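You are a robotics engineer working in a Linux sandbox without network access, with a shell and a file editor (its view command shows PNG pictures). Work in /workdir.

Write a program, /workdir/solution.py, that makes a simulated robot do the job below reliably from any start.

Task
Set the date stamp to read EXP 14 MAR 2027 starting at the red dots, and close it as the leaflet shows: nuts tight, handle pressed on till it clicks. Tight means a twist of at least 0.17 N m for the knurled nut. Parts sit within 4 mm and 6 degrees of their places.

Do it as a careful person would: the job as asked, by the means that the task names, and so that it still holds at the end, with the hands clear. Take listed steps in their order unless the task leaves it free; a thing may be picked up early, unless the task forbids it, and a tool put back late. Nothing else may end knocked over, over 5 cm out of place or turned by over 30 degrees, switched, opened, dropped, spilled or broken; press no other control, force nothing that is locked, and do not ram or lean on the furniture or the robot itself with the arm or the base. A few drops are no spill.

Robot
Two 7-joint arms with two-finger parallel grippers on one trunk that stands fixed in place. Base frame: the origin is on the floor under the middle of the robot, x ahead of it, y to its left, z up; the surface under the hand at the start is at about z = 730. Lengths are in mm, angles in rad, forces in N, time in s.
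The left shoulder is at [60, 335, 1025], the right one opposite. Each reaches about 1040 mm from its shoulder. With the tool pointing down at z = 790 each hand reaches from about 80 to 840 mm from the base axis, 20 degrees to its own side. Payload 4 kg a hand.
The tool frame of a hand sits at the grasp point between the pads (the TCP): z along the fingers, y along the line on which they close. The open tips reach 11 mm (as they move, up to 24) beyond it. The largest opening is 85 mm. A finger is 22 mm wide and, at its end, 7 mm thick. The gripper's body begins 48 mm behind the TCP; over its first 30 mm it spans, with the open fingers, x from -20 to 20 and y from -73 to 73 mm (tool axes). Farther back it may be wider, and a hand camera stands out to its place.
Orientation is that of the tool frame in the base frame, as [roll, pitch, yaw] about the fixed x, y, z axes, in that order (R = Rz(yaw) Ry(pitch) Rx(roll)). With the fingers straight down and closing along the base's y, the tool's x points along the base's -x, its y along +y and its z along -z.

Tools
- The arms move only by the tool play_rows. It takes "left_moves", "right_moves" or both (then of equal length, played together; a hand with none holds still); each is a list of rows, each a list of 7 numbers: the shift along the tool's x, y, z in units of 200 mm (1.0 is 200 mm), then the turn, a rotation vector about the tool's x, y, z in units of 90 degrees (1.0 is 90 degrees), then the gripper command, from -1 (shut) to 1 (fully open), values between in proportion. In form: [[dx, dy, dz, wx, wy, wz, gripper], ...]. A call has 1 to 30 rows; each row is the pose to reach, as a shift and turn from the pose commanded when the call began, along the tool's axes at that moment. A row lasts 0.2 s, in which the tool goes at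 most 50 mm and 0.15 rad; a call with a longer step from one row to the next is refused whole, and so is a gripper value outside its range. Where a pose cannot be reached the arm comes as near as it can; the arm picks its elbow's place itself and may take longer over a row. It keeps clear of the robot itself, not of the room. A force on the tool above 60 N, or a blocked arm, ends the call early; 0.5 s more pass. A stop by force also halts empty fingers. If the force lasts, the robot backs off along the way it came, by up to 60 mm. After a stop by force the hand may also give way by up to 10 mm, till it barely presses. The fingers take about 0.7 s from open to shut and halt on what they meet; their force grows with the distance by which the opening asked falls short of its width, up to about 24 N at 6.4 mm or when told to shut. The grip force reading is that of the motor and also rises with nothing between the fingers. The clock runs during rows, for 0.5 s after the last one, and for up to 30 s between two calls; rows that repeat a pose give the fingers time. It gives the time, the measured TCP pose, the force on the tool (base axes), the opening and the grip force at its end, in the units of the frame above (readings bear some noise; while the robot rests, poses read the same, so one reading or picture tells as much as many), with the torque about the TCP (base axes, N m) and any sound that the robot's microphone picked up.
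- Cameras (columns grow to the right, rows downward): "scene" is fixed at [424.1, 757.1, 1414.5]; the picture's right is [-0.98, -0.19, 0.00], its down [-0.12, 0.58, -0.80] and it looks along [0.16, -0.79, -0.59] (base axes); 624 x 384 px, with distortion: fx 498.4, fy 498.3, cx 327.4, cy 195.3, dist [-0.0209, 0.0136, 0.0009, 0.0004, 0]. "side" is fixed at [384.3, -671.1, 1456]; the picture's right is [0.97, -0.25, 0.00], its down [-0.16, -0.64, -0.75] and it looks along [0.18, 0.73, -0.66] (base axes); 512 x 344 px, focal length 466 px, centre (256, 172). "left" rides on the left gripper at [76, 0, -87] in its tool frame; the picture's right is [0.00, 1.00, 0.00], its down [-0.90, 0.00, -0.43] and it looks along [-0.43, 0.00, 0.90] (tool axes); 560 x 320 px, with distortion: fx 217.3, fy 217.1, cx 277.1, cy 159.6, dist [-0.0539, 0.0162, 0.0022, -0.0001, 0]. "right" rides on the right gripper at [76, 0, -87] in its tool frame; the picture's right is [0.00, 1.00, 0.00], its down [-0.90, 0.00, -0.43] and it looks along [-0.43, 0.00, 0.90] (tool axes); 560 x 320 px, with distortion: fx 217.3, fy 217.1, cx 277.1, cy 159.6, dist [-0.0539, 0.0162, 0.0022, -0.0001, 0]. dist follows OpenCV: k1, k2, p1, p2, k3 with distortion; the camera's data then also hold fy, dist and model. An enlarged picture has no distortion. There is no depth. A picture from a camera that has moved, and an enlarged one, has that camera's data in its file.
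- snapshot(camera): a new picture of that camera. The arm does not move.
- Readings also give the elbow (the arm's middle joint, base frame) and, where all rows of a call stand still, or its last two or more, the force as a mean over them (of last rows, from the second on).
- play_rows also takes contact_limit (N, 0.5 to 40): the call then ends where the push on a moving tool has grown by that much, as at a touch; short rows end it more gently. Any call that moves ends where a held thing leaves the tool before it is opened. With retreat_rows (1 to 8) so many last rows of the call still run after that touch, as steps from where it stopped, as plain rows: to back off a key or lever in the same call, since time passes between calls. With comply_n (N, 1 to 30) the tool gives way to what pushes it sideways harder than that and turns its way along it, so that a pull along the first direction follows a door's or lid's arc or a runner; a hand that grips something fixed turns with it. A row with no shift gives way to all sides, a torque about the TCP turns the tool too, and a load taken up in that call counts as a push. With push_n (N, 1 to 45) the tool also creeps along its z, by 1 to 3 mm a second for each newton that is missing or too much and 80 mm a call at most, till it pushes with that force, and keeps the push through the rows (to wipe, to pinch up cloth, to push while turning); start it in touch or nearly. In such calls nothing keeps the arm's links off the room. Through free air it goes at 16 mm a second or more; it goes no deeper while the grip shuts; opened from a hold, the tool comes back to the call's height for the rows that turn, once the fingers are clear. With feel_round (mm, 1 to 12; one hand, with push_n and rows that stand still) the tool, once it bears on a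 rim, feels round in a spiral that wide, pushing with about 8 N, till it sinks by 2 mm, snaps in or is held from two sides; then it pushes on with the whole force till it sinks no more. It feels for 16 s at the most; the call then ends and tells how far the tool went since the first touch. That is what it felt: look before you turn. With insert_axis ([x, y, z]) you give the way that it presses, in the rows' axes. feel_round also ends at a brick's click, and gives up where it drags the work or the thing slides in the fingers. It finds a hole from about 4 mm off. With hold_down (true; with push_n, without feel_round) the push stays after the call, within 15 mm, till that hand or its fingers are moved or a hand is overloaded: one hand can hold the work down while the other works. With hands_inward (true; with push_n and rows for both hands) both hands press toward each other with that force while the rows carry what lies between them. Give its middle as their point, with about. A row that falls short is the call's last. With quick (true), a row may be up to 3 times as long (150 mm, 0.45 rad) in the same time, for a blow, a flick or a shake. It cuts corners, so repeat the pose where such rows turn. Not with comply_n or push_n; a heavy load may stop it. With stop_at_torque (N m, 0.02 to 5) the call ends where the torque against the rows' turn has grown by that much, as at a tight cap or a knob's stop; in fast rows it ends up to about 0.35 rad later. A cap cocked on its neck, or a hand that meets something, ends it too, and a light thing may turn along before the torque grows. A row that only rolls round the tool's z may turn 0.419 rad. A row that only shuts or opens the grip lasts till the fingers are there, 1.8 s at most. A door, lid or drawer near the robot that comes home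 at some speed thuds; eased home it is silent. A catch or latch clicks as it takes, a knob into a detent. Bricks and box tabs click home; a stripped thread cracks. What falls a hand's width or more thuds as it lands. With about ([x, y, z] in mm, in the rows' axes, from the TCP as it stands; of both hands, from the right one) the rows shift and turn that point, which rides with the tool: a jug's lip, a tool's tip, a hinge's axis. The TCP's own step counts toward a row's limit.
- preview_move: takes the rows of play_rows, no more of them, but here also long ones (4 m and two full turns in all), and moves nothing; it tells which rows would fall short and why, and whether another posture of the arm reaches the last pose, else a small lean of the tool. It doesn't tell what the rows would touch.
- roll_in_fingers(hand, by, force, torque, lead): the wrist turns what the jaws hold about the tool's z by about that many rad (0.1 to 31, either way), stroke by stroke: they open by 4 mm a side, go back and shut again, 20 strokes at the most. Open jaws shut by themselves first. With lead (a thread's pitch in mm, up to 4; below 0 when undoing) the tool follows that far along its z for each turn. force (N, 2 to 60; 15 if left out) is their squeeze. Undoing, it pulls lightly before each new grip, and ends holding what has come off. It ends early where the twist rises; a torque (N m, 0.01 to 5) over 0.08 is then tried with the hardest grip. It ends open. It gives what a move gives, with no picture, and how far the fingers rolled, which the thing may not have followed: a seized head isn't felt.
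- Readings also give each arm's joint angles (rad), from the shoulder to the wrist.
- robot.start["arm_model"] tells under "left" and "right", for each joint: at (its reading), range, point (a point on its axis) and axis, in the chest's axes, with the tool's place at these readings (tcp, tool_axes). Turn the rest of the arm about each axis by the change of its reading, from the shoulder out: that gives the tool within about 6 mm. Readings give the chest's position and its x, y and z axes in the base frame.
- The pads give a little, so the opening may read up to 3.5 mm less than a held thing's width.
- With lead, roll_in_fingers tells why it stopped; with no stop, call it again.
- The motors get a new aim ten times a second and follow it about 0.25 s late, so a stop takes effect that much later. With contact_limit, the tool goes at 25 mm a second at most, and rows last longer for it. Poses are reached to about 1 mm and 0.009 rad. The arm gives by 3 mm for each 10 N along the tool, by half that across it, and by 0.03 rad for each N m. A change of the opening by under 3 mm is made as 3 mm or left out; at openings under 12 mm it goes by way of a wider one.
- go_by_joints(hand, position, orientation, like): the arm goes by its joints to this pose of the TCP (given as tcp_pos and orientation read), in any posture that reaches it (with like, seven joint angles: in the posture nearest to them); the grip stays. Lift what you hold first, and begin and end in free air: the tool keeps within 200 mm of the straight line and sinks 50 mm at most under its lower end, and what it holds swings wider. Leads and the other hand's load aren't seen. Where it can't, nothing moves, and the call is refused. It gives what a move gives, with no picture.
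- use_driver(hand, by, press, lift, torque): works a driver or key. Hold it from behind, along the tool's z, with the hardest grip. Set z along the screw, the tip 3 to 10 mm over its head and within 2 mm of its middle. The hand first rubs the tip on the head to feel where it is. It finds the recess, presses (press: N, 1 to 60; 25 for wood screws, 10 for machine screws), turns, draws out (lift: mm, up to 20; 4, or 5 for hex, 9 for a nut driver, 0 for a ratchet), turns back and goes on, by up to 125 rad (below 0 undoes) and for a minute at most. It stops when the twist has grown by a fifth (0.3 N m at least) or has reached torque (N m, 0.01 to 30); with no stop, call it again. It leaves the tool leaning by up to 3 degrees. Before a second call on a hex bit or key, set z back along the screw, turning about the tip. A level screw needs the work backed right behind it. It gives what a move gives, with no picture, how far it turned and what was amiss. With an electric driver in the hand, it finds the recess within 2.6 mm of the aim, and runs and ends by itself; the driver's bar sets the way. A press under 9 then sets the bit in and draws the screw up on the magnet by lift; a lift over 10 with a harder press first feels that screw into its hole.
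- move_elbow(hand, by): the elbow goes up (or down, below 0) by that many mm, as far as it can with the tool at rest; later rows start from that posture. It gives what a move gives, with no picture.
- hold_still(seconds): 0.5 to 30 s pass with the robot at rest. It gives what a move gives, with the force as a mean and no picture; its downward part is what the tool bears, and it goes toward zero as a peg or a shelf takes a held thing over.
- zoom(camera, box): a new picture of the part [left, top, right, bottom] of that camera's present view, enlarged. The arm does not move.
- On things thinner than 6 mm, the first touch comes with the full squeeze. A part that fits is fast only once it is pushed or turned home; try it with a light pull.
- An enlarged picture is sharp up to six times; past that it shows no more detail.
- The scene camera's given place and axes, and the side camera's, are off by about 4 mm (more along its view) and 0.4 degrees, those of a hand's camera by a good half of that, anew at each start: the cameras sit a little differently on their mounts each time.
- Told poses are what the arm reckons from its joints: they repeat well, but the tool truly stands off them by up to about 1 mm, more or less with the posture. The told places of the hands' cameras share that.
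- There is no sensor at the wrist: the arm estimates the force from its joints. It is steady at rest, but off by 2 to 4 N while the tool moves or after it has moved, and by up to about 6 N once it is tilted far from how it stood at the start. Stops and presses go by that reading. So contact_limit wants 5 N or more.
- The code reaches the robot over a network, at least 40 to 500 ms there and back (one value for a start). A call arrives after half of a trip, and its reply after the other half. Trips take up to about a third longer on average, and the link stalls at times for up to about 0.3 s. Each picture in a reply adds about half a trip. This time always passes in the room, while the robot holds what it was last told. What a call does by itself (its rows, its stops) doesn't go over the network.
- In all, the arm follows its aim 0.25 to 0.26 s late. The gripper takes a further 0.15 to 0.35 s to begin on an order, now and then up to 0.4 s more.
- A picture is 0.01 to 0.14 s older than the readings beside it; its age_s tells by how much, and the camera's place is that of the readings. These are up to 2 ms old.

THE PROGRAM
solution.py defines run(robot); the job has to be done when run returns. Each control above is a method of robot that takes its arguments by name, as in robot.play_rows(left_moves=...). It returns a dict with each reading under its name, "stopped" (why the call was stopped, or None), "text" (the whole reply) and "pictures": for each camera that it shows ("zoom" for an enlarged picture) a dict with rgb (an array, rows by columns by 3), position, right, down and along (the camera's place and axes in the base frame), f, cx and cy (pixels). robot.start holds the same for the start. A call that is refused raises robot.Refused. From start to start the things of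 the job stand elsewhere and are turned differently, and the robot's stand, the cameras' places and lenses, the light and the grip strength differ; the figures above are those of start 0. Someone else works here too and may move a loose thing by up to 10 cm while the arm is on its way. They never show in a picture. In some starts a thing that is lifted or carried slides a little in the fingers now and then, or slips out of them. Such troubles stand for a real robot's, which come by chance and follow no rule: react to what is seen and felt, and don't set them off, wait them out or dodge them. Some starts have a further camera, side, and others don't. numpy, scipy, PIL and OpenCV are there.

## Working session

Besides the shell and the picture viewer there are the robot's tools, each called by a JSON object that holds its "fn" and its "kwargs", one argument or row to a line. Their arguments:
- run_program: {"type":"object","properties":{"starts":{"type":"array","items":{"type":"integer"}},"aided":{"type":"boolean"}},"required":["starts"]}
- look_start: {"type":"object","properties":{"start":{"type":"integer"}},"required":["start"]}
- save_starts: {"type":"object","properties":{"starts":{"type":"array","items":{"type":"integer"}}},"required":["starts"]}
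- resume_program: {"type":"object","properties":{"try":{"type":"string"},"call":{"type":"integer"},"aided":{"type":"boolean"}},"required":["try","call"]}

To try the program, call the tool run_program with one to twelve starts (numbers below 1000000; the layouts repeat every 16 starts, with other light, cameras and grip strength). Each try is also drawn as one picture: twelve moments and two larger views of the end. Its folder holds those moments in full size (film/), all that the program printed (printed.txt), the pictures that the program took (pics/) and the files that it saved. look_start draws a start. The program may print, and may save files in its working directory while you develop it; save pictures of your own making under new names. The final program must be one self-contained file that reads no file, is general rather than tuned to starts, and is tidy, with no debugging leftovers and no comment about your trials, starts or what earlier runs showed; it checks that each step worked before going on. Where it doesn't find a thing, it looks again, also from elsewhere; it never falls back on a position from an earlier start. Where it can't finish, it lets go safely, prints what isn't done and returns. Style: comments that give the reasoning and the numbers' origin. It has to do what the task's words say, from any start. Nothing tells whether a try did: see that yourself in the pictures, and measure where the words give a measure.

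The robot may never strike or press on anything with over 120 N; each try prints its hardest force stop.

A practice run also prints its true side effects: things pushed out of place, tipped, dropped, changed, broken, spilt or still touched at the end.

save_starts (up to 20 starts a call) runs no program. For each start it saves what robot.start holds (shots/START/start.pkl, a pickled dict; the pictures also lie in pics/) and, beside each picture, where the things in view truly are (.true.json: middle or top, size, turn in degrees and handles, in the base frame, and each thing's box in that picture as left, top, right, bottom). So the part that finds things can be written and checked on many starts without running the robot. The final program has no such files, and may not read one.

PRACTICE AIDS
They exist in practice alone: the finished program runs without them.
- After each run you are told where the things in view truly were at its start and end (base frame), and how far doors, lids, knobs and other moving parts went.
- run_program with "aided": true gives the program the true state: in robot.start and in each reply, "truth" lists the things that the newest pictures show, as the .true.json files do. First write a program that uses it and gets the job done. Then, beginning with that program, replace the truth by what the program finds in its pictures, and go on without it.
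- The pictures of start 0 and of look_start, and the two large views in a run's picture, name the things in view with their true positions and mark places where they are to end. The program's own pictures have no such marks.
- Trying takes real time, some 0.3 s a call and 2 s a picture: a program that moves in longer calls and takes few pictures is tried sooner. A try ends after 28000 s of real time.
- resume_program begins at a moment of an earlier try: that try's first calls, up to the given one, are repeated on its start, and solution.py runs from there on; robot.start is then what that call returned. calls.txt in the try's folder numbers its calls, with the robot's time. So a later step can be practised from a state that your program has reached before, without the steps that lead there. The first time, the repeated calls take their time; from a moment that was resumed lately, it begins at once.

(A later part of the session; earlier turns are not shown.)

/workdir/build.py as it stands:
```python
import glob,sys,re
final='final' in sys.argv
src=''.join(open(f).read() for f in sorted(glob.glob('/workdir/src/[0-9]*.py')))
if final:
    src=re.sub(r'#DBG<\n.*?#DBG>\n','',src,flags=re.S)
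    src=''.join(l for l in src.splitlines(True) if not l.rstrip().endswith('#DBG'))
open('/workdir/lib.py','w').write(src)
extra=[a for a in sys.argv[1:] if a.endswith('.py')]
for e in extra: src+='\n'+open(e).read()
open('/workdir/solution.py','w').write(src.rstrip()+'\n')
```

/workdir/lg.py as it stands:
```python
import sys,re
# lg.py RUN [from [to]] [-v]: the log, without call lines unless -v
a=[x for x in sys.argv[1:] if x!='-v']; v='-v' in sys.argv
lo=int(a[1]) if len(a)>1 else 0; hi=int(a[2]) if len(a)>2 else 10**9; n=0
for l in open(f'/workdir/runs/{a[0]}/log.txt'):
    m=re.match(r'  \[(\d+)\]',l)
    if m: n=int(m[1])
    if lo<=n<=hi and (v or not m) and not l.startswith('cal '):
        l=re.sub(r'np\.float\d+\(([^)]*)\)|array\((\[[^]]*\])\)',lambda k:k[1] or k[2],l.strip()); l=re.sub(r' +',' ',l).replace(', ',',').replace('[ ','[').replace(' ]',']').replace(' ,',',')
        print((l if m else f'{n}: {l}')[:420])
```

{"fn": "run_program", "kwargs": {
  "starts": [3,12,15,22],
  "aided": true
}}

```text
start 3: the program ran to its end; ended at 269 s after 139 calls; force stops 0; side effects: none; picture: runs/032_start3/film.png
truly, at the start (base frame, mm): expiry type block middle [729.0, 51.0, 758.0], turned 104.0 degrees; figure one type block middle [282.0, -59.0, 758.0], turned 49.0 degrees; figure four type block middle [437.0, -98.0, 758.0], turned -46.0 degrees; march type block middle [327.0, -146.0, 758.0], turned -154.0 degrees; figure two type block middle [696.0, -10.0, 758.0], turned -46.0 degrees; figure zero type block middle [633.0, -17.0, 758.0], turned 145.0 degrees; figure two type block middle [437.0, 32.0, 758.0], turned 137.0 degrees; figure seven type block middle [608.0, -140.0, 758.0], turned -121.0 degrees; brass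 wedge middle [640.0, -82.0, 756.0], turned -54.0 degrees; clear back plate middle [598.0, 123.0, 755.0], turned 171.0 degrees; knurled nut middle [327.0, 168.0, 748.0], turned 86.0 degrees; knurled nut middle [397.0, 56.0, 748.0], turned 75.0 degrees; stamp handle middle [755.0, 144.0, 757.0], turned 87.0 degrees; leaflet middle [575.0, 284.0, 875.0], turned 0.0 degrees; green work board middle [575.0, 120.0, 740.0], turned 0.0 degrees; stamp frame middle [575.0, 45.0, 772.0], turned 0.0 degrees
truly, at the end (base frame, mm): expiry type block middle [729.0, 51.0, 758.0], turned 104.0 degrees; figure one type block middle [282.0, -59.0, 758.0], turned 49.0 degrees; figure four type block middle [437.0, -98.0, 758.0], turned -46.0 degrees; march type block middle [327.0, -146.0, 758.0], turned -154.0 degrees; figure two type block middle [696.0, -10.0, 758.0], turned -46.0 degrees; figure zero type block middle [633.0, -17.0, 758.0], turned 145.0 degrees; figure two type block middle [437.0, 32.0, 758.0], turned 137.0 degrees; figure seven type block middle [608.0, -140.0, 758.0], turned -121.0 degrees; brass wedge middle [413.0, 126.0, 756.0], turned 0.0 degrees; clear back plate middle [598.0, 123.0, 755.0], turned 171.0 degrees; knurled nut middle [327.0, 168.0, 748.0], turned 86.0 degrees; knurled nut middle [397.0, 56.0, 748.0], turned 75.0 degrees; stamp handle middle [755.0, 144.0, 757.0], turned 87.0 degrees; leaflet middle [575.0, 284.0, 875.0], turned 0.0 degrees; door lever middle [-12.0, 572.0, 1021.0], turned to -0.0 degrees (shut 0.0, open 40.0)
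truly, parts that move: door lever turns from 0 (shut) to 40 (open) degrees: -0 at the start, -0 to -0 on the way, -0 at the end
TROUBLE the wedge left the fingers
Setback: the wedge left the fingers.
end wedge [([413.0, 126.0, 756.0], 0)]

start 12: the program ran to its end; ended at 477 s after 197 calls; force stops 0; side effects: none; picture: runs/032_start12/film.png
truly, at the start (base frame, mm): expiry type block middle [669.0, -75.0, 758.0], turned -38.0 degrees; figure one type block middle [347.0, -9.0, 758.0], turned 160.0 degrees; figure four type block middle [465.0, 12.0, 758.0], turned -79.0 degrees; march type block middle [651.0, -124.0, 758.0], turned -137.0 degrees; figure two type block middle [884.0, 68.0, 758.0], turned -46.0 degrees; figure zero type block middle [512.0, -175.0, 758.0], turned -35.0 degrees; figure two type block middle [445.0, 88.0, 758.0], turned -31.0 degrees; figure seven type block middle [373.0, -118.0, 758.0], turned 34.0 degrees; brass wedge middle [834.0, -100.0, 756.0], turned 155.0 degrees; clear back plate middle [625.0, 90.0, 755.0], turned 0.0 degrees; knurled nut middle [367.0, 120.0, 748.0], turned -59.0 degrees; knurled nut middle [394.0, 47.0, 748.0], turned -175.0 degrees; stamp handle middle [853.0, 24.0, 757.0], turned 159.0 degrees; leaflet middle [625.0, 234.0, 875.0], turned 0.0 degrees; figure five type block middle [590.0, -135.0, 758.0], turned 3.0 degrees; stamp frame middle [625.0, -5.0, 772.0], turned 0.0 degrees
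truly, at the end (base frame, mm): expiry type block middle [669.0, -75.0, 758.0], turned -38.0 degrees; figure one type block middle [347.0, -9.0, 758.0], turned 160.0 degrees; figure four type block middle [465.0, 12.0, 758.0], turned -79.0 degrees; march type block middle [651.0, -124.0, 758.0], turned -137.0 degrees; figure two type block middle [884.0, 68.0, 758.0], turned -46.0 degrees; figure zero type block middle [512.0, -175.0, 758.0], turned -35.0 degrees; figure two type block middle [445.0, 88.0, 758.0], turned -31.0 degrees; figure seven type block middle [373.0, -118.0, 758.0], turned 34.0 degrees; brass wedge middle [463.0, -105.0, 756.0], turned -180.0 degrees; clear back plate middle [625.0, 90.0, 755.0], turned 0.0 degrees; knurled nut middle [367.0, 120.0, 748.0], turned -59.0 degrees; knurled nut middle [394.0, 47.0, 748.0], turned -175.0 degrees; stamp handle middle [853.0, 24.0, 757.0], turned 159.0 degrees; door lever middle [38.0, 522.0, 1021.0], turned to -0.0 degrees (shut 0.0, open 40.0)
truly, parts that move: door lever turns from 0 (shut) to 40 (open) degrees: -0 at the start, -0 to -0 on the way, -0 at the end
  seen 90 wedge [([464.0, -105.0, 753.0], 90)]
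  seen 178 wedge [([425.0, -163.0, 756.0], 180)]
end wedge [([463.0, -105.0, 756.0], 0)]

start 15: the program ran to its end; ended at 310 s after 148 calls; force stops 0; side effects: none; picture: runs/032_start15/film.png
truly, at the start (base frame, mm): expiry type block middle [637.0, -37.0, 758.0], turned 102.0 degrees; figure one type block middle [753.0, 320.0, 758.0], turned 128.0 degrees; figure four type block middle [534.0, 194.0, 758.0], turned 54.0 degrees; march type block middle [803.0, 168.0, 758.0], turned 56.0 degrees; figure two type block middle [610.0, -179.0, 758.0], turned -6.0 degrees; figure zero type block middle [511.0, -49.0, 758.0], turned -46.0 degrees; figure two type block middle [603.0, 134.0, 758.0], turned 172.0 degrees; figure seven type block middle [589.0, 253.0, 758.0], turned -57.0 degrees; brass wedge middle [650.0, 27.0, 756.0], turned -133.0 degrees; clear back plate middle [790.0, 25.0, 755.0], turned -90.0 degrees; knurled nut middle [717.0, 176.0, 748.0], turned 86.0 degrees; knurled nut middle [745.0, 88.0, 748.0], turned -165.0 degrees; stamp handle middle [739.0, -115.0, 757.0], turned 135.0 degrees; may type block middle [555.0, -140.0, 758.0], turned -95.0 degrees; figure three type block middle [645.0, -215.0, 758.0], turned -90.0 degrees; figure five type block middle [565.0, 60.0, 758.0], turned -87.0 degrees
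truly, at the end (base frame, mm): expiry type block middle [637.0, -37.0, 758.0], turned 102.0 degrees; figure one type block middle [753.0, 320.0, 758.0], turned 128.0 degrees; figure four type block middle [534.0, 194.0, 758.0], turned 54.0 degrees; march type block middle [803.0, 168.0, 758.0], turned 56.0 degrees; figure two type block middle [610.0, -179.0, 758.0], turned -6.0 degrees; figure zero type block middle [511.0, -49.0, 758.0], turned -46.0 degrees; figure two type block middle [603.0, 134.0, 758.0], turned 172.0 degrees; figure seven type block middle [589.0, 253.0, 758.0], turned -57.0 degrees; brass wedge middle [554.0, 3.0, 756.0], turned -90.0 degrees; clear back plate middle [790.0, 25.0, 755.0], turned -90.0 degrees; knurled nut middle [717.0, 176.0, 748.0], turned 86.0 degrees; knurled nut middle [745.0, 88.0, 748.0], turned -165.0 degrees; stamp handle middle [739.0, -115.0, 757.0], turned 135.0 degrees
  seen 0 wedge [([554.0, 2.0, 756.0], 0)]
  seen 0 wedge [([534.0, 125.0, 756.0], 0)]
  seen 0 wedge [([554.0, 17.0, 756.0], 0)]
TROUBLE no move
end wedge [([554.0, 3.0, 756.0], 0)]

start 22: the program ran to its end; ended at 291 s after 146 calls; force stops 0; side effects: none; picture: runs/032_start22/film.png
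truly, at the start (base frame, mm): expiry type block middle [641.0, -48.0, 758.0], turned -38.0 degrees; figure one type block middle [640.0, 173.0, 758.0], turned -131.0 degrees; figure four type block middle [650.0, 77.0, 758.0], turned -167.0 degrees; march type block middle [581.0, 46.0, 758.0], turned 112.0 degrees; figure two type block middle [654.0, -118.0, 758.0], turned -148.0 degrees; figure zero type block middle [628.0, 38.0, 758.0], turned 9.0 degrees; figure two type block middle [743.0, 205.0, 758.0], turned -81.0 degrees; figure seven type block middle [523.0, 255.0, 758.0], turned -156.0 degrees; brass wedge middle [640.0, -204.0, 756.0], turned -40.0 degrees; clear back plate middle [790.0, 75.0, 755.0], turned -90.0 degrees; knurled nut middle [754.0, 354.0, 748.0], turned -104.0 degrees; knurled nut middle [790.0, 306.0, 748.0], turned 74.0 degrees; stamp handle middle [706.0, -172.0, 757.0], turned -99.0 degrees; may type block middle [555.0, -90.0, 758.0], turned -95.0 degrees; figure three type block middle [645.0, -165.0, 758.0], turned -90.0 degrees; figure five type block middle [565.0, 110.0, 758.0], turned -87.0 degrees
truly, at the end (base frame, mm): expiry type block middle [641.0, -48.0, 758.0], turned -38.0 degrees; figure one type block middle [640.0, 173.0, 758.0], turned -131.0 degrees; figure four type block middle [650.0, 77.0, 758.0], turned -167.0 degrees; march type block middle [581.0, 46.0, 758.0], turned 112.0 degrees; figure two type block middle [654.0, -118.0, 758.0], turned -148.0 degrees; figure zero type block middle [628.0, 38.0, 758.0], turned 9.0 degrees; figure two type block middle [743.0, 205.0, 758.0], turned -81.0 degrees; figure seven type block middle [523.0, 255.0, 758.0], turned -156.0 degrees; brass wedge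 middle [536.0, -7.0, 756.0], turned 90.0 degrees; clear back plate middle [790.0, 75.0, 755.0], turned -90.0 degrees; knurled nut middle [754.0, 354.0, 748.0], turned -104.0 degrees; knurled nut middle [790.0, 306.0, 748.0], turned 74.0 degrees; stamp handle middle [706.0, -172.0, 757.0], turned -99.0 degrees
  seen 0 wedge [([536.0, -28.0, 756.0], 0)]
  seen 0 wedge [([535.0, 173.0, 756.0], 0)]
  seen 0 wedge [([535.0, -8.0, 756.0], 0)]
TROUBLE no move
end wedge [([536.0, -7.0, 756.0], 0)]
```

```bash
cd /workdir; python3 lg.py 032_start3 72 200 | cut -c1-190; python3 lg.py 032_start3 79 84 -v | cut -c1-190; python3 t28.py w 3 15 6 13
```

```text
72: stock 0[635,-17,760]/0:1.00 7[610,-139,760]/0:0.99 2[697,-10,760]/0:0.99 wedge[641,-82,757]/0:0.96
72: faces [1.0,0.53,1.0,0.53,0.28,0.54,0.29,0.48,0.7,0.3,0.72,0.29,0.73,0.58,0.73,0.55]
72: pick wedge left [641.3 -81.6 757.4] [627.8 -91.3 777.1] [-144. 45.] 30.0 [-0. -16.6 19.6] 1.0
75: seen ([-0.18,0.25,-3.23],-0.03,0.69)
78: seen ([-0.05,0.07,0.5],-0.26,0.63)
82: put [415.1 125.6 754.4] [45. 45.]
83: == now flipped 83
89: stock 4[438,-97,760]/0:0.98 5[540,-84,760]/0:0.98 2[437,32,760]/0:0.98 0[633,-17,760]/0:0.99 2[696,-10,760]/0:0.98 7[608,-139,760]/0:0.98 wedge[508,-7,757]/0:0.91 nut[397,56,750]/0:0.95 
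91: stock wedge[509,-7,757]/0:0.97
91: faces [0.81,0.34,0.81,0.34,0.31,0.54,0.33,0.55,0.88,0.33,0.53,0.36,0.57,0.28,0.57,0.28]
98: faces [0.6,0.29,0.6,0.28,0.35,0.51,0.25,0.56,0.96,0.22,0.59,0.24,0.38,0.29,0.38,0.28]
98: views ([509.3,-8.5,751.8],90,0.96) ([510.5,-10.4,756.],104,0.71) ([509.4,-8.5,751.8],90,0.96)
98: flat [509.6 -8.2 754.4]
98: pick wedge right [509.6 -8.2 754.4] [502.2 10.3 778.6] [112. 35.] 30.0 [0. 24.2 19.9] 0.52
102: seen ([-0.64,2.08,0.],0.38,0.78)
105: seen ([-0.13,-0.06,-0.87],-0.16,0.68)
109: put [575. -34.6 757.4] [135. 55.]
110: MISSED the wedge left the fingers
120: stock 2[439,32,760]/0:0.98 5[541,-85,760]/0:0.98 7[609,-140,760]/0:0.99 4[438,-98,760]/0:0.98 0[635,-17,760]/0:0.99 2[697,-10,760]/0:0.99 wedge[510,-11,757]/0:0.55 nut[399,56,750]/0:0.8
122: stock 5[541,-85,760]/0:1.00 wedge[510,-12,757]/0:0.98
122: faces [1.0,0.5,1.0,0.5,0.42,0.43,0.36,0.44,0.67,0.28,0.78,0.41,0.68,0.35,0.68,0.35]
122: pick wedge right [510. -11.3 757.4] [510. -11.3 783.9] [22. 0.] 38.0 [-0. 0. 26.5] 0.77
125: seen ([0.83,0.77,0.],0.16,0.99)
128: seen ([0.41,-0.03,0.],-0.19,0.84)
131: put [415.1 125.6 757.4] [-0. 0.]
134: held ([-0.46,0.,-0.],[0.,0.,0.],1.0)
[79] 144.6 play_rows left p[627.5,-91.7,775.1] F[0.5,0.2,-1.8] T[0.23,-0.25,0.16] w30.5 g0.0
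[80] 146.3 play_rows left p[627.1,-91.8,774.3] F[0.0,0.0,-1.7] T[0.18,-0.33,0.12] w13.9 g41.2
[81] picture left f596.3
[82] 148.1 play_rows left p[627.4,-91.4,824.2] F[2.3,-0.4,-4.3] T[0.3,-0.14,0.27] w13.9 g41.2
82: put [415.1 125.6 754.4] [45. 45.]
[83] 154.2 go_by_joints left p[510.5,-20.5,844.9] F[0.7,-0.2,-0.4] T[-0.08,0.32,0.06] w0.0 g29.4 stopped (left hand): the held thing left the tool; the commanded pose is now the measured one
83: == now flipped 83
[84] 156.9 go_by_joints left p[468.0,3.4,999.2] F[0.1,-0.8,0.0] T[0.11,0.28,0.02] w0.0 g29.7
3 -- -- -- 35u0 0L35u0 -- 0H45L35u0 0H45L35u0 0H45L35u0 0L0L0L0L45u 45u0 45u0 35u0 0L35u0 35u0 45L35u0 45L35u0 45L35u0 10 s
15 -- 12L45u0 -- 35u0 -- 12L35u0 45L0L35u0 30H45L0L35u0 30H45L0L35u0 45u0 0L45u0 45u0 35u0 35u0 35u0 0H45L0L45u0 45L0L35u0 45L0L35u0 8 s
6 -- 12L45u0 -- 35u0 -- 25L35u0 45L0L35u0 30H45L0L45u0 30H45L0L45u0 45u0 0L45u0 45u0 35u0 35u0 35u0 0H45L0L45u0 45L0L35u0 45L0L35u0 8 s
13 45u0 12L45u0 12L45u0 35u0 35u0 12L35u0 45L0L35u0 45L0L35u0 30H45L0L35u0 45u0 0L45u0 45u0 35u0 35u0 0L35u0 0H45L0L35u0 45L0L35u0 45L0L35u0 7 s
```

```bash
cd /workdir; python3 build.py; rm -rf src_033; cp -r src src_033; tail -3 solution.py
```

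```text
    except Trouble as trouble:
        print(f"Stopped: {trouble}. Not done: {', '.join(name for name, _ in steps)}.")
    job.stand_clear()
```

{"fn": "run_program", "kwargs": {
  "starts": [80,81,82,83,84,85,86,87,88,89,90,91]
}}

```text
start 80: the program ran to its end; ended at 1695 s after 661 calls; force stops 0; side effects: none; picture: runs/033_start80/film.png
truly, at the start (base frame, mm): expiry type block middle [659.0, -268.0, 758.0], turned -38.0 degrees; figure one type block middle [650.0, -100.0, 758.0], turned -10.0 degrees; figure four type block middle [553.0, -260.0, 758.0], turned 112.0 degrees; march type block middle [508.0, -7.0, 758.0], turned -164.0 degrees; figure two type block middle [707.0, -149.0, 758.0], turned -24.0 degrees; figure zero type block middle [497.0, 248.0, 758.0], turned 35.0 degrees; figure two type block middle [631.0, 81.0, 758.0], turned 61.0 degrees; figure seven type block middle [750.0, 313.0, 758.0], turned -7.0 degrees; brass wedge middle [665.0, 285.0, 756.0], turned 176.0 degrees; clear back plate middle [772.0, 55.0, 755.0], turned 102.0 degrees; knurled nut middle [794.0, 320.0, 748.0], turned 83.0 degrees; knurled nut middle [797.0, 214.0, 748.0], turned -61.0 degrees; stamp handle middle [757.0, -116.0, 757.0], turned 86.0 degrees; figure five type block middle [565.0, 60.0, 758.0], turned -87.0 degrees; stamp frame middle [695.0, 25.0, 772.0], turned -90.0 degrees; may type block middle [555.0, -140.0, 758.0], turned -95.0 degrees
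truly, at the end (base frame, mm): expiry type block middle [694.0, 88.0, 760.0], turned -90.0 degrees; figure one type block middle [695.0, 67.0, 760.0], turned -90.0 degrees; figure four type block middle [694.0, 53.0, 760.0], turned -90.0 degrees; march type block middle [694.0, 32.0, 760.0], turned -90.0 degrees; figure two type block middle [695.0, -17.0, 760.0], turned -90.0 degrees; figure zero type block middle [695.0, -3.0, 760.0], turned -90.0 degrees; figure two type block middle [694.0, 11.0, 760.0], turned -90.0 degrees; figure seven type block middle [695.0, -32.0, 760.0], turned -90.0 degrees; brass wedge middle [694.0, -46.0, 763.0], turned 90.0 degrees; clear back plate middle [695.0, 24.0, 790.0], turned 90.0 degrees; knurled nut middle [694.0, -69.0, 793.0], turned 11.0 degrees; knurled nut middle [695.0, 119.0, 794.0], turned -52.0 degrees; stamp handle middle [695.0, 24.0, 822.0], turned 143.0 degrees
The stamp is set to EXP 14 MAR 2027 and closed.

start 81: the program ran to its end; ended at 1655 s after 611 calls; force stops 0; side effects: none; picture: runs/033_start81/film.png
truly, at the start (base frame, mm): expiry type block middle [622.0, -56.0, 758.0], turned -158.0 degrees; figure one type block middle [623.0, 222.0, 758.0], turned 58.0 degrees; figure four type block middle [782.0, 224.0, 758.0], turned -84.0 degrees; march type block middle [571.0, 200.0, 758.0], turned -47.0 degrees; figure two type block middle [742.0, -30.0, 758.0], turned -9.0 degrees; figure zero type block middle [607.0, 23.0, 758.0], turned -148.0 degrees; figure two type block middle [613.0, 74.0, 758.0], turned 50.0 degrees; figure seven type block middle [559.0, 280.0, 758.0], turned 32.0 degrees; brass wedge middle [511.0, 125.0, 756.0], turned 118.0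 degrees; clear back plate middle [790.0, 75.0, 755.0], turned -90.0 degrees; knurled nut middle [709.0, 316.0, 748.0], turned -179.0 degrees; knurled nut middle [745.0, 245.0, 748.0], turned -90.0 degrees; stamp handle middle [703.0, -163.0, 757.0], turned -149.0 degrees; may type block middle [555.0, -90.0, 758.0], turned -95.0 degrees; figure three type block middle [645.0, -165.0, 758.0], turned -90.0 degrees; figure five type block middle [565.0, 110.0, 758.0], turned -87.0 degrees
truly, at the end (base frame, mm): expiry type block middle [696.0, 140.0, 760.0], turned -90.0 degrees; figure one type block middle [696.0, 119.0, 760.0], turned -90.0 degrees; figure four type block middle [695.0, 105.0, 760.0], turned -90.0 degrees; march type block middle [694.0, 84.0, 760.0], turned -90.0 degrees; figure two type block middle [695.0, 34.0, 760.0], turned -90.0 degrees; figure zero type block middle [695.0, 48.0, 760.0], turned -90.0 degrees; figure two type block middle [694.0, 62.0, 760.0], turned -90.0 degrees; figure seven type block middle [694.0, 20.0, 760.0], turned -90.0 degrees; brass wedge middle [694.0, 5.0, 763.0], turned -90.0 degrees; clear back plate middle [695.0, 76.0, 790.0], turned -90.0 degrees; knurled nut middle [694.0, -18.0, 793.0], turned 54.0 degrees; knurled nut middle [695.0, 170.0, 794.0], turned -82.0 degrees; stamp handle middle [695.0, 76.0, 822.0], turned 98.0 degrees
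Setback: the wedge has moved.
Setback: the plate has slid in the fingers.
Setback: the nut left the fingers.
The stamp is set to EXP 14 MAR 2027 and closed.

start 82: the program ran to its end; ended at 1913 s after 695 calls; force stops 0; side effects: none; picture: runs/033_start82/film.png
truly, at the start (base frame, mm): expiry type block middle [513.0, -263.0, 758.0], turned -21.0 degrees; figure one type block middle [625.0, 120.0, 758.0], turned -44.0 degrees; figure four type block middle [607.0, -106.0, 758.0], turned 66.0 degrees; march type block middle [507.0, 66.0, 758.0], turned 164.0 degrees; figure two type block middle [629.0, 78.0, 758.0], turned -68.0 degrees; figure zero type block middle [508.0, -100.0, 758.0], turned -172.0 degrees; figure two type block middle [720.0, 337.0, 745.0], turned -90.0 degrees; figure seven type block middle [794.0, 208.0, 758.0], turned 53.0 degrees; brass wedge middle [496.0, -219.0, 756.0], turned -155.0 degrees; clear back plate middle [749.0, 11.0, 755.0], turned -86.0 degrees; knurled nut middle [807.0, 272.0, 748.0], turned 15.0 degrees; knurled nut middle [716.0, 197.0, 748.0], turned -115.0 degrees; stamp handle middle [714.0, -143.0, 757.0], turned 77.0 degrees; may type block middle [555.0, -140.0, 758.0], turned -95.0 degrees; figure five type block middle [565.0, 60.0, 758.0], turned -87.0 degrees; figure three type block middle [645.0, -215.0, 758.0], turned -90.0 degrees
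truly, at the end (base frame, mm): expiry type block middle [696.0, 88.0, 760.0], turned -91.0 degrees; figure one type block middle [695.0, 67.0, 760.0], turned -90.0 degrees; figure four type block middle [695.0, 53.0, 760.0], turned -90.0 degrees; march type block middle [695.0, 32.0, 760.0], turned -90.0 degrees; figure two type block middle [695.0, 11.0, 760.0], turned -90.0 degrees; figure zero type block middle [695.0, -4.0, 760.0], turned -91.0 degrees; figure two type block middle [695.0, -18.0, 760.0], turned -91.0 degrees; figure seven type block middle [695.0, -32.0, 760.0], turned -91.0 degrees; brass wedge middle [694.0, -46.0, 763.0], turned -90.0 degrees; clear back plate middle [695.0, 24.0, 790.0], turned -91.0 degrees; knurled nut middle [694.0, -70.0, 793.0], turned -33.0 degrees; knurled nut middle [696.0, 118.0, 794.0], turned -124.0 degrees; stamp handle middle [65.0, -166.0, 61.0], turned 92.0 degrees
Setback: the 2 is not where it was.
Setback: the handle left the fingers.
Stopped: no handle was found. Not done: the handle.

start 83: the program ran to its end; ended at 1317 s after 486 calls; force stops 0; side effects: none; picture: runs/033_start83/film.png
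truly, at the start (base frame, mm): expiry type block middle [729.0, 51.0, 758.0], turned 104.0 degrees; figure one type block middle [282.0, -59.0, 758.0], turned 49.0 degrees; figure four type block middle [437.0, -98.0, 758.0], turned -46.0 degrees; march type block middle [327.0, -146.0, 758.0], turned -154.0 degrees; figure two type block middle [696.0, -10.0, 758.0], turned -46.0 degrees; figure zero type block middle [633.0, -17.0, 758.0], turned 145.0 degrees; figure two type block middle [437.0, 32.0, 758.0], turned 137.0 degrees; figure seven type block middle [608.0, -140.0, 758.0], turned -121.0 degrees; brass wedge middle [640.0, -82.0, 756.0], turned -54.0 degrees; clear back plate middle [598.0, 123.0, 755.0], turned 171.0 degrees; knurled nut middle [327.0, 168.0, 748.0], turned 86.0 degrees; knurled nut middle [397.0, 56.0, 748.0], turned 75.0 degrees; stamp handle middle [755.0, 144.0, 757.0], turned 87.0 degrees; leaflet middle [575.0, 284.0, 875.0], turned 0.0 degrees; figure five type block middle [540.0, -85.0, 758.0], turned 3.0 degrees; green work board middle [575.0, 120.0, 740.0], turned 0.0 degrees
truly, at the end (base frame, mm): expiry type block middle [512.0, 46.0, 760.0], turned 0.0 degrees; figure one type block middle [533.0, 46.0, 760.0], turned 0.0 degrees; figure four type block middle [547.0, 46.0, 760.0], turned 0.0 degrees; march type block middle [568.0, 45.0, 760.0], turned 0.0 degrees; figure two type block middle [589.0, 45.0, 760.0], turned 0.0 degrees; figure zero type block middle [603.0, 45.0, 760.0], turned 0.0 degrees; figure two type block middle [617.0, 46.0, 760.0], turned 0.0 degrees; figure seven type block middle [631.0, 45.0, 760.0], turned 0.0 degrees; brass wedge middle [647.0, 45.0, 763.0], turned 180.0 degrees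; clear back plate middle [576.0, 46.0, 790.0], turned 180.0 degrees; knurled nut middle [670.0, 45.0, 793.0], turned 105.0 degrees; knurled nut middle [482.0, 46.0, 794.0], turned 77.0 degrees; stamp handle middle [576.0, 46.0, 822.0], turned 96.0 degrees; leaflet middle [575.0, 284.0, 875.0], turned 0.0 degrees; door lever middle [-11.0, 572.0, 1021.0], turned to -0.0 degrees (shut 0.0, open 40.0)
truly, parts that move: door lever turns from 0 (shut) to 40 (open) degrees: -0 at the start, -0 to -0 on the way, -0 at the end
The stamp is set to EXP 14 MAR 2027 and closed.

start 84: the program ran to its end; ended at 1696 s after 543 calls; force stops 0; side effects: none; picture: runs/033_start84/film.png
truly, at the start (base frame, mm): expiry type block middle [793.0, -115.0, 758.0], turned -163.0 degrees; figure one type block middle [298.0, -142.0, 758.0], turned -145.0 degrees; figure four type block middle [505.0, -85.0, 758.0], turned 70.0 degrees; march type block middle [449.0, -126.0, 758.0], turned 177.0 degrees; figure two type block middle [763.0, 48.0, 758.0], turned -112.0 degrees; figure zero type block middle [668.0, 90.0, 758.0], turned 123.0 degrees; figure two type block middle [632.0, -46.0, 758.0], turned 81.0 degrees; figure seven type block middle [333.0, 48.0, 758.0], turned -88.0 degrees; brass wedge middle [739.0, -137.0, 756.0], turned -171.0 degrees; clear back plate middle [575.0, 140.0, 755.0], turned 0.0 degrees; knurled nut middle [314.0, 191.0, 748.0], turned 148.0 degrees; knurled nut middle [411.0, 60.0, 748.0], turned 67.0 degrees; stamp handle middle [738.0, 99.0, 757.0], turned -151.0 degrees; leaflet middle [575.0, 284.0, 875.0], turned 0.0 degrees; figure five type block middle [540.0, -85.0, 758.0], turned 3.0 degrees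; green work board middle [575.0, 120.0, 740.0], turned 0.0 degrees
truly, at the end (base frame, mm): expiry type block middle [511.0, 45.0, 760.0], turned 0.0 degrees; figure one type block middle [533.0, 45.0, 760.0], turned 0.0 degrees; figure four type block middle [547.0, 45.0, 760.0], turned 0.0 degrees; march type block middle [568.0, 45.0, 760.0], turned -1.0 degrees; figure two type block middle [617.0, 45.0, 760.0], turned 0.0 degrees; figure zero type block middle [603.0, 45.0, 760.0], turned -1.0 degrees; figure two type block middle [589.0, 45.0, 760.0], turned -1.0 degrees; figure seven type block middle [632.0, 44.0, 760.0], turned 0.0 degrees; brass wedge middle [646.0, 45.0, 763.0], turned 0.0 degrees; clear back plate middle [576.0, 46.0, 790.0], turned 0.0 degrees; knurled nut middle [669.0, 44.0, 793.0], turned -120.0 degrees; knurled nut middle [481.0, 46.0, 794.0], turned 121.0 degrees; stamp handle middle [576.0, 46.0, 822.0], turned -129.0 degrees; leaflet middle [575.0, 284.0, 875.0], turned 0.0 degrees
Setback: the wedge has moved.
The stamp is set to EXP 14 MAR 2027 and closed.

start 85: the program ran to its end; ended at 2025 s after 855 calls; force stops 0; side effects: none; picture: runs/033_start85/film.png
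truly, at the start (base frame, mm): expiry type block middle [605.0, 16.0, 758.0], turned -95.0 degrees; figure one type block middle [717.0, 120.0, 758.0], turned 144.0 degrees; figure four type block middle [651.0, -42.0, 758.0], turned -161.0 degrees; march type block middle [608.0, 208.0, 758.0], turned 74.0 degrees; figure two type block middle [498.0, -310.0, 758.0], turned -131.0 degrees; figure zero type block middle [715.0, -179.0, 758.0], turned -107.0 degrees; figure two type block middle [628.0, 67.0, 758.0], turned 89.0 degrees; figure seven type block middle [512.0, -15.0, 758.0], turned 167.0 degrees; brass wedge middle [497.0, -266.0, 756.0], turned 54.0 degrees; clear back plate middle [790.0, -25.0, 755.0], turned -90.0 degrees; knurled nut middle [725.0, 274.0, 748.0], turned 64.0 degrees; knurled nut middle [736.0, 173.0, 748.0], turned 25.0 degrees; stamp handle middle [711.0, -239.0, 757.0], turned 56.0 degrees; may type block middle [555.0, -190.0, 758.0], turned -95.0 degrees; figure five type block middle [565.0, 10.0, 758.0], turned -87.0 degrees; figure three type block middle [645.0, -265.0, 758.0], turned -90.0 degrees
truly, at the end (base frame, mm): expiry type block middle [696.0, 38.0, 760.0], turned -90.0 degrees; figure one type block middle [696.0, 17.0, 760.0], turned -90.0 degrees; figure four type block middle [696.0, 3.0, 760.0], turned -90.0 degrees; march type block middle [696.0, -18.0, 760.0], turned -90.0 degrees; figure two type block middle [696.0, -67.0, 760.0], turned -90.0 degrees; figure zero type block middle [696.0, -53.0, 760.0], turned -90.0 degrees; figure two type block middle [696.0, -39.0, 760.0], turned -90.0 degrees; figure seven type block middle [696.0, -81.0, 760.0], turned -90.0 degrees; brass wedge middle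 [696.0, -97.0, 763.0], turned 90.0 degrees; clear back plate middle [696.0, -25.0, 790.0], turned -90.0 degrees; knurled nut middle [696.0, -120.0, 793.0], turned 2.0 degrees; knurled nut middle [696.0, 68.0, 794.0], turned 59.0 degrees; stamp handle middle [696.0, -25.0, 822.0], turned -168.0 degrees
Setback: the handle does not go into its place.
Setback: the handle is not where it was.
Setback: the handle does not go into its place.
The stamp is set to EXP 14 MAR 2027 and closed.

start 86: the program ran to its end; ended at 1340 s after 499 calls; force stops 0; side effects: none; picture: runs/033_start86/film.png
truly, at the start (base frame, mm): expiry type block middle [641.0, -48.0, 758.0], turned -38.0 degrees; figure one type block middle [640.0, 173.0, 758.0], turned -131.0 degrees; figure four type block middle [650.0, 77.0, 758.0], turned -167.0 degrees; march type block middle [581.0, 46.0, 758.0], turned 112.0 degrees; figure two type block middle [654.0, -118.0, 758.0], turned -148.0 degrees; figure zero type block middle [628.0, 38.0, 758.0], turned 9.0 degrees; figure two type block middle [743.0, 205.0, 758.0], turned -81.0 degrees; figure seven type block middle [523.0, 255.0, 758.0], turned -156.0 degrees; brass wedge middle [640.0, -204.0, 756.0], turned -40.0 degrees; clear back plate middle [790.0, 75.0, 755.0], turned -90.0 degrees; knurled nut middle [754.0, 354.0, 748.0], turned -104.0 degrees; knurled nut middle [790.0, 306.0, 748.0], turned 74.0 degrees; stamp handle middle [706.0, -172.0, 757.0], turned -99.0 degrees; figure five type block middle [565.0, 110.0, 758.0], turned -87.0 degrees; may type block middle [555.0, -90.0, 758.0], turned -95.0 degrees; figure three type block middle [645.0, -165.0, 758.0], turned -90.0 degrees
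truly, at the end (base frame, mm): expiry type block middle [694.0, 139.0, 760.0], turned -90.0 degrees; figure one type block middle [694.0, 118.0, 760.0], turned -90.0 degrees; figure four type block middle [694.0, 104.0, 760.0], turned -90.0 degrees; march type block middle [694.0, 83.0, 760.0], turned -90.0 degrees; figure two type block middle [694.0, 33.0, 760.0], turned -90.0 degrees; figure zero type block middle [694.0, 48.0, 760.0], turned -90.0 degrees; figure two type block middle [694.0, 62.0, 760.0], turned -90.0 degrees; figure seven type block middle [694.0, 19.0, 760.0], turned -90.0 degrees; brass wedge middle [694.0, 4.0, 763.0], turned -90.0 degrees; clear back plate middle [695.0, 75.0, 790.0], turned -90.0 degrees; knurled nut middle [694.0, -19.0, 793.0], turned -144.0 degrees; knurled nut middle [695.0, 169.0, 794.0], turned 95.0 degrees; stamp handle middle [695.0, 75.0, 822.0], turned -172.0 degrees
The stamp is set to EXP 14 MAR 2027 and closed.

start 87: the program ran to its end; ended at 1539 s after 649 calls; force stops 0; side effects: none; picture: runs/033_start87/film.png
truly, at the start (base frame, mm): expiry type block middle [500.0, -111.0, 758.0], turned -58.0 degrees; figure one type block middle [614.0, 44.0, 758.0], turned -41.0 degrees; figure four type block middle [798.0, 136.0, 758.0], turned -38.0 degrees; march type block middle [595.0, 133.0, 758.0], turned -9.0 degrees; figure two type block middle [743.0, -169.0, 758.0], turned -2.0 degrees; figure zero type block middle [704.0, -157.0, 758.0], turned -179.0 degrees; figure two type block middle [499.0, 33.0, 758.0], turned 38.0 degrees; figure seven type block middle [639.0, 141.0, 758.0], turned -20.0 degrees; brass wedge middle [654.0, 214.0, 756.0], turned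 50.0 degrees; clear back plate middle [790.0, -25.0, 755.0], turned -90.0 degrees; knurled nut middle [724.0, 222.0, 748.0], turned 75.0 degrees; knurled nut middle [748.0, 71.0, 748.0], turned -7.0 degrees; stamp handle middle [751.0, -260.0, 757.0], turned 124.0 degrees; may type block middle [555.0, -190.0, 758.0], turned -95.0 degrees; figure three type block middle [645.0, -265.0, 758.0], turned -90.0 degrees; figure five type block middle [565.0, 10.0, 758.0], turned -87.0 degrees
truly, at the end (base frame, mm): expiry type block middle [696.0, 40.0, 760.0], turned -90.0 degrees; figure one type block middle [695.0, 19.0, 760.0], turned -90.0 degrees; figure four type block middle [696.0, 5.0, 760.0], turned -90.0 degrees; march type block middle [696.0, -16.0, 760.0], turned -90.0 degrees; figure two type block middle [695.0, -37.0, 760.0], turned -90.0 degrees; figure zero type block middle [695.0, -51.0, 760.0], turned -90.0 degrees; figure two type block middle [696.0, -66.0, 760.0], turned -90.0 degrees; figure seven type block middle [696.0, -80.0, 760.0], turned -90.0 degrees; brass wedge middle [696.0, -95.0, 763.0], turned -90.0 degrees; clear back plate middle [696.0, -25.0, 790.0], turned -90.0 degrees; knurled nut middle [696.0, -118.0, 793.0], turned 17.0 degrees; knurled nut middle [696.0, 70.0, 794.0], turned -22.0 degrees; stamp handle middle [696.0, -25.0, 822.0], turned -37.0 degrees
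Setback: the wedge does not go into its place.
The stamp is set to EXP 14 MAR 2027 and closed.

start 88: the program ran to its end; ended at 1725 s after 672 calls; force stops 0; side effects: none; picture: runs/033_start88/film.png
truly, at the start (base frame, mm): expiry type block middle [625.0, -116.0, 758.0], turned 45.0 degrees; figure one type block middle [503.0, 197.0, 758.0], turned 144.0 degrees; figure four type block middle [702.0, -368.0, 737.0], turned -123.0 degrees; march type block middle [792.0, 161.0, 758.0], turned 97.0 degrees; figure two type block middle [718.0, -305.0, 758.0], turned -119.0 degrees; figure zero type block middle [515.0, -165.0, 758.0], turned 154.0 degrees; figure two type block middle [498.0, 255.0, 758.0], turned -114.0 degrees; figure seven type block middle [580.0, 189.0, 758.0], turned 20.0 degrees; brass wedge middle [582.0, 69.0, 756.0], turned 156.0 degrees; clear back plate middle [790.0, -25.0, 755.0], turned -90.0 degrees; knurled nut middle [781.0, 260.0, 748.0], turned 176.0 degrees; knurled nut middle [727.0, 180.0, 748.0], turned -132.0 degrees; stamp handle middle [757.0, -255.0, 757.0], turned -28.0 degrees; may type block middle [555.0, -190.0, 758.0], turned -95.0 degrees; figure five type block middle [565.0, 10.0, 758.0], turned -87.0 degrees; figure three type block middle [645.0, -265.0, 758.0], turned -90.0 degrees
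truly, at the end (base frame, mm): expiry type block middle [695.0, 40.0, 760.0], turned -90.0 degrees; figure one type block middle [695.0, 19.0, 760.0], turned -90.0 degrees; figure four type block middle [695.0, 5.0, 760.0], turned -90.0 degrees; march type block middle [694.0, -16.0, 760.0], turned -90.0 degrees; figure two type block middle [695.0, -37.0, 760.0], turned -90.0 degrees; figure zero type block middle [695.0, -51.0, 760.0], turned -91.0 degrees; figure two type block middle [694.0, -66.0, 760.0], turned -90.0 degrees; figure seven type block middle [695.0, -80.0, 760.0], turned -90.0 degrees; brass wedge middle [694.0, -95.0, 763.0], turned -90.0 degrees; clear back plate middle [695.0, -25.0, 790.0], turned -91.0 degrees; knurled nut middle [694.0, -118.0, 793.0], turned 104.0 degrees; knurled nut middle [695.0, 70.0, 794.0], turned -108.0 degrees; stamp handle middle [695.0, -25.0, 822.0], turned -57.0 degrees
Setback: the tipped block cannot be taken where it is.
Setback: the tipped block cannot be taken where it is.
The stamp is set to EXP 14 MAR 2027 and closed.

start 89: the program ran to its end; ended at 1490 s after 518 calls; force stops 0; side effects: none; picture: runs/033_start89/film.png
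truly, at the start (base frame, mm): expiry type block middle [651.0, -209.0, 758.0], turned 25.0 degrees; figure one type block middle [574.0, 73.0, 758.0], turned -59.0 degrees; figure four type block middle [711.0, -189.0, 758.0], turned 6.0 degrees; march type block middle [633.0, 217.0, 758.0], turned -165.0 degrees; figure two type block middle [526.0, -201.0, 758.0], turned -42.0 degrees; figure zero type block middle [537.0, -7.0, 758.0], turned -63.0 degrees; figure two type block middle [707.0, 229.0, 758.0], turned 100.0 degrees; figure seven type block middle [585.0, 342.0, 758.0], turned 79.0 degrees; brass wedge middle [728.0, -126.0, 756.0], turned -178.0 degrees; clear back plate middle [774.0, 75.0, 755.0], turned -89.0 degrees; knurled nut middle [727.0, 361.0, 748.0], turned 153.0 degrees; knurled nut middle [718.0, 300.0, 748.0], turned -120.0 degrees; stamp handle middle [779.0, -140.0, 757.0], turned -132.0 degrees; may type block middle [555.0, -90.0, 758.0], turned -95.0 degrees; figure three type block middle [645.0, -165.0, 758.0], turned -90.0 degrees; figure five type block middle [565.0, 110.0, 758.0], turned -87.0 degrees
truly, at the end (base frame, mm): expiry type block middle [694.0, 138.0, 760.0], turned -90.0 degrees; figure one type block middle [694.0, 117.0, 760.0], turned -90.0 degrees; figure four type block middle [694.0, 103.0, 760.0], turned -90.0 degrees; march type block middle [694.0, 82.0, 760.0], turned -90.0 degrees; figure two type block middle [694.0, 33.0, 760.0], turned -90.0 degrees; figure zero type block middle [694.0, 47.0, 760.0], turned -90.0 degrees; figure two type block middle [694.0, 61.0, 760.0], turned -90.0 degrees; figure seven type block middle [694.0, 18.0, 760.0], turned -90.0 degrees; brass wedge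 middle [694.0, 4.0, 763.0], turned -90.0 degrees; clear back plate middle [694.0, 75.0, 790.0], turned -90.0 degrees; knurled nut middle [694.0, -20.0, 793.0], turned 108.0 degrees; knurled nut middle [694.0, 168.0, 794.0], turned -111.0 degrees; stamp handle middle [694.0, 75.0, 822.0], turned 146.0 degrees
The stamp is set to EXP 14 MAR 2027 and closed.

start 90: the program ran to its end; ended at 1460 s after 573 calls; force stops 0; side effects: none; picture: runs/033_start90/film.png
truly, at the start (base frame, mm): expiry type block middle [607.0, -300.0, 746.0], turned 66.0 degrees; figure one type block middle [635.0, 311.0, 758.0], turned 81.0 degrees; figure four type block middle [605.0, -164.0, 758.0], turned -162.0 degrees; march type block middle [597.0, 178.0, 758.0], turned 130.0 degrees; figure two type block middle [632.0, 37.0, 758.0], turned 111.0 degrees; figure zero type block middle [503.0, -111.0, 758.0], turned -144.0 degrees; figure two type block middle [634.0, 107.0, 758.0], turned 123.0 degrees; figure seven type block middle [752.0, 147.0, 758.0], turned 104.0 degrees; brass wedge middle [565.0, -87.0, 756.0], turned -82.0 degrees; clear back plate middle [799.0, 80.0, 755.0], turned 89.0 degrees; knurled nut middle [817.0, 270.0, 748.0], turned 147.0 degrees; knurled nut middle [713.0, 219.0, 748.0], turned -17.0 degrees; stamp handle middle [739.0, -137.0, 757.0], turned -156.0 degrees; may type block middle [555.0, -140.0, 758.0], turned -95.0 degrees; figure three type block middle [645.0, -215.0, 758.0], turned -90.0 degrees; figure five type block middle [565.0, 60.0, 758.0], turned -87.0 degrees
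truly, at the end (base frame, mm): expiry type block middle [695.0, 90.0, 760.0], turned -90.0 degrees; figure one type block middle [695.0, 68.0, 760.0], turned -90.0 degrees; figure four type block middle [695.0, 54.0, 760.0], turned -90.0 degrees; march type block middle [695.0, 33.0, 760.0], turned -90.0 degrees; figure two type block middle [695.0, 12.0, 760.0], turned -90.0 degrees; figure zero type block middle [695.0, -2.0, 760.0], turned -90.0 degrees; figure two type block middle [695.0, -16.0, 760.0], turned -90.0 degrees; figure seven type block middle [695.0, -30.0, 760.0], turned -90.0 degrees; brass wedge middle [695.0, -45.0, 763.0], turned -90.0 degrees; clear back plate middle [695.0, 26.0, 790.0], turned 89.0 degrees; knurled nut middle [695.0, -68.0, 793.0], turned 114.0 degrees; knurled nut middle [696.0, 120.0, 794.0], turned -28.0 degrees; stamp handle middle [695.0, 26.0, 822.0], turned -129.0 degrees
Setback: the left arm found no clear way.
Setback: the left arm found no clear way.
The stamp is set to EXP 14 MAR 2027 and closed.

start 91: the program ran to its end; ended at 1934 s after 705 calls; force stops 0; side effects: none; picture: runs/033_start91/film.png
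truly, at the start (base frame, mm): expiry type block middle [450.0, -133.0, 758.0], turned 115.0 degrees; figure one type block middle [344.0, 95.0, 758.0], turned 50.0 degrees; figure four type block middle [342.0, -126.0, 758.0], turned 77.0 degrees; march type block middle [501.0, -128.0, 758.0], turned -121.0 degrees; figure two type block middle [729.0, -133.0, 758.0], turned 39.0 degrees; figure zero type block middle [376.0, 8.0, 758.0], turned 136.0 degrees; figure two type block middle [479.0, 96.0, 758.0], turned 147.0 degrees; figure seven type block middle [597.0, -112.0, 758.0], turned 58.0 degrees; brass wedge middle [878.0, -80.0, 756.0], turned -84.0 degrees; clear back plate middle [575.0, 140.0, 755.0], turned 0.0 degrees; knurled nut middle [294.0, 131.0, 748.0], turned 105.0 degrees; knurled nut middle [417.0, 130.0, 748.0], turned -117.0 degrees; stamp handle middle [793.0, 113.0, 757.0], turned 161.0 degrees; leaflet middle [575.0, 284.0, 875.0], turned 0.0 degrees; green work board middle [575.0, 120.0, 740.0], turned 0.0 degrees; stamp frame middle [575.0, 45.0, 772.0], turned 0.0 degrees
truly, at the end (base frame, mm): expiry type block middle [512.0, 46.0, 760.0], turned 0.0 degrees; figure one type block middle [533.0, 45.0, 760.0], turned 0.0 degrees; figure four type block middle [547.0, 45.0, 760.0], turned 0.0 degrees; march type block middle [568.0, 45.0, 760.0], turned 0.0 degrees; figure two type block middle [618.0, 44.0, 760.0], turned 0.0 degrees; figure zero type block middle [604.0, 44.0, 760.0], turned 0.0 degrees; figure two type block middle [589.0, 44.0, 760.0], turned 0.0 degrees; figure seven type block middle [632.0, 44.0, 760.0], turned 0.0 degrees; brass wedge middle [646.0, 45.0, 763.0], turned -180.0 degrees; clear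 back plate middle [575.0, 45.0, 790.0], turned -1.0 degrees; knurled nut middle [670.0, 45.0, 793.0], turned 102.0 degrees; knurled nut middle [482.0, 46.0, 794.0], turned -89.0 degrees; stamp handle middle [575.0, 45.0, 822.0], turned 38.0 degrees; leaflet middle [575.0, 284.0, 875.0], turned 0.0 degrees; door lever middle [-11.0, 572.0, 1021.0], turned to -0.0 degrees (shut 0.0, open 40.0)
truly, parts that move: door lever turns from 0 (shut) to 40 (open) degrees: -0 at the start, -0 to -0 on the way, -0 at the end
Setback: the 4 does not go into its place.
Setback: the wedge left the fingers.
Setback: the handle left the fingers.
Setback: the handle left the fingers.
Setback: the handle left the fingers.
Setback: the handle left the fingers.
Setback: the handle left the fingers.
The stamp is set to EXP 14 MAR 2027 and closed.
```

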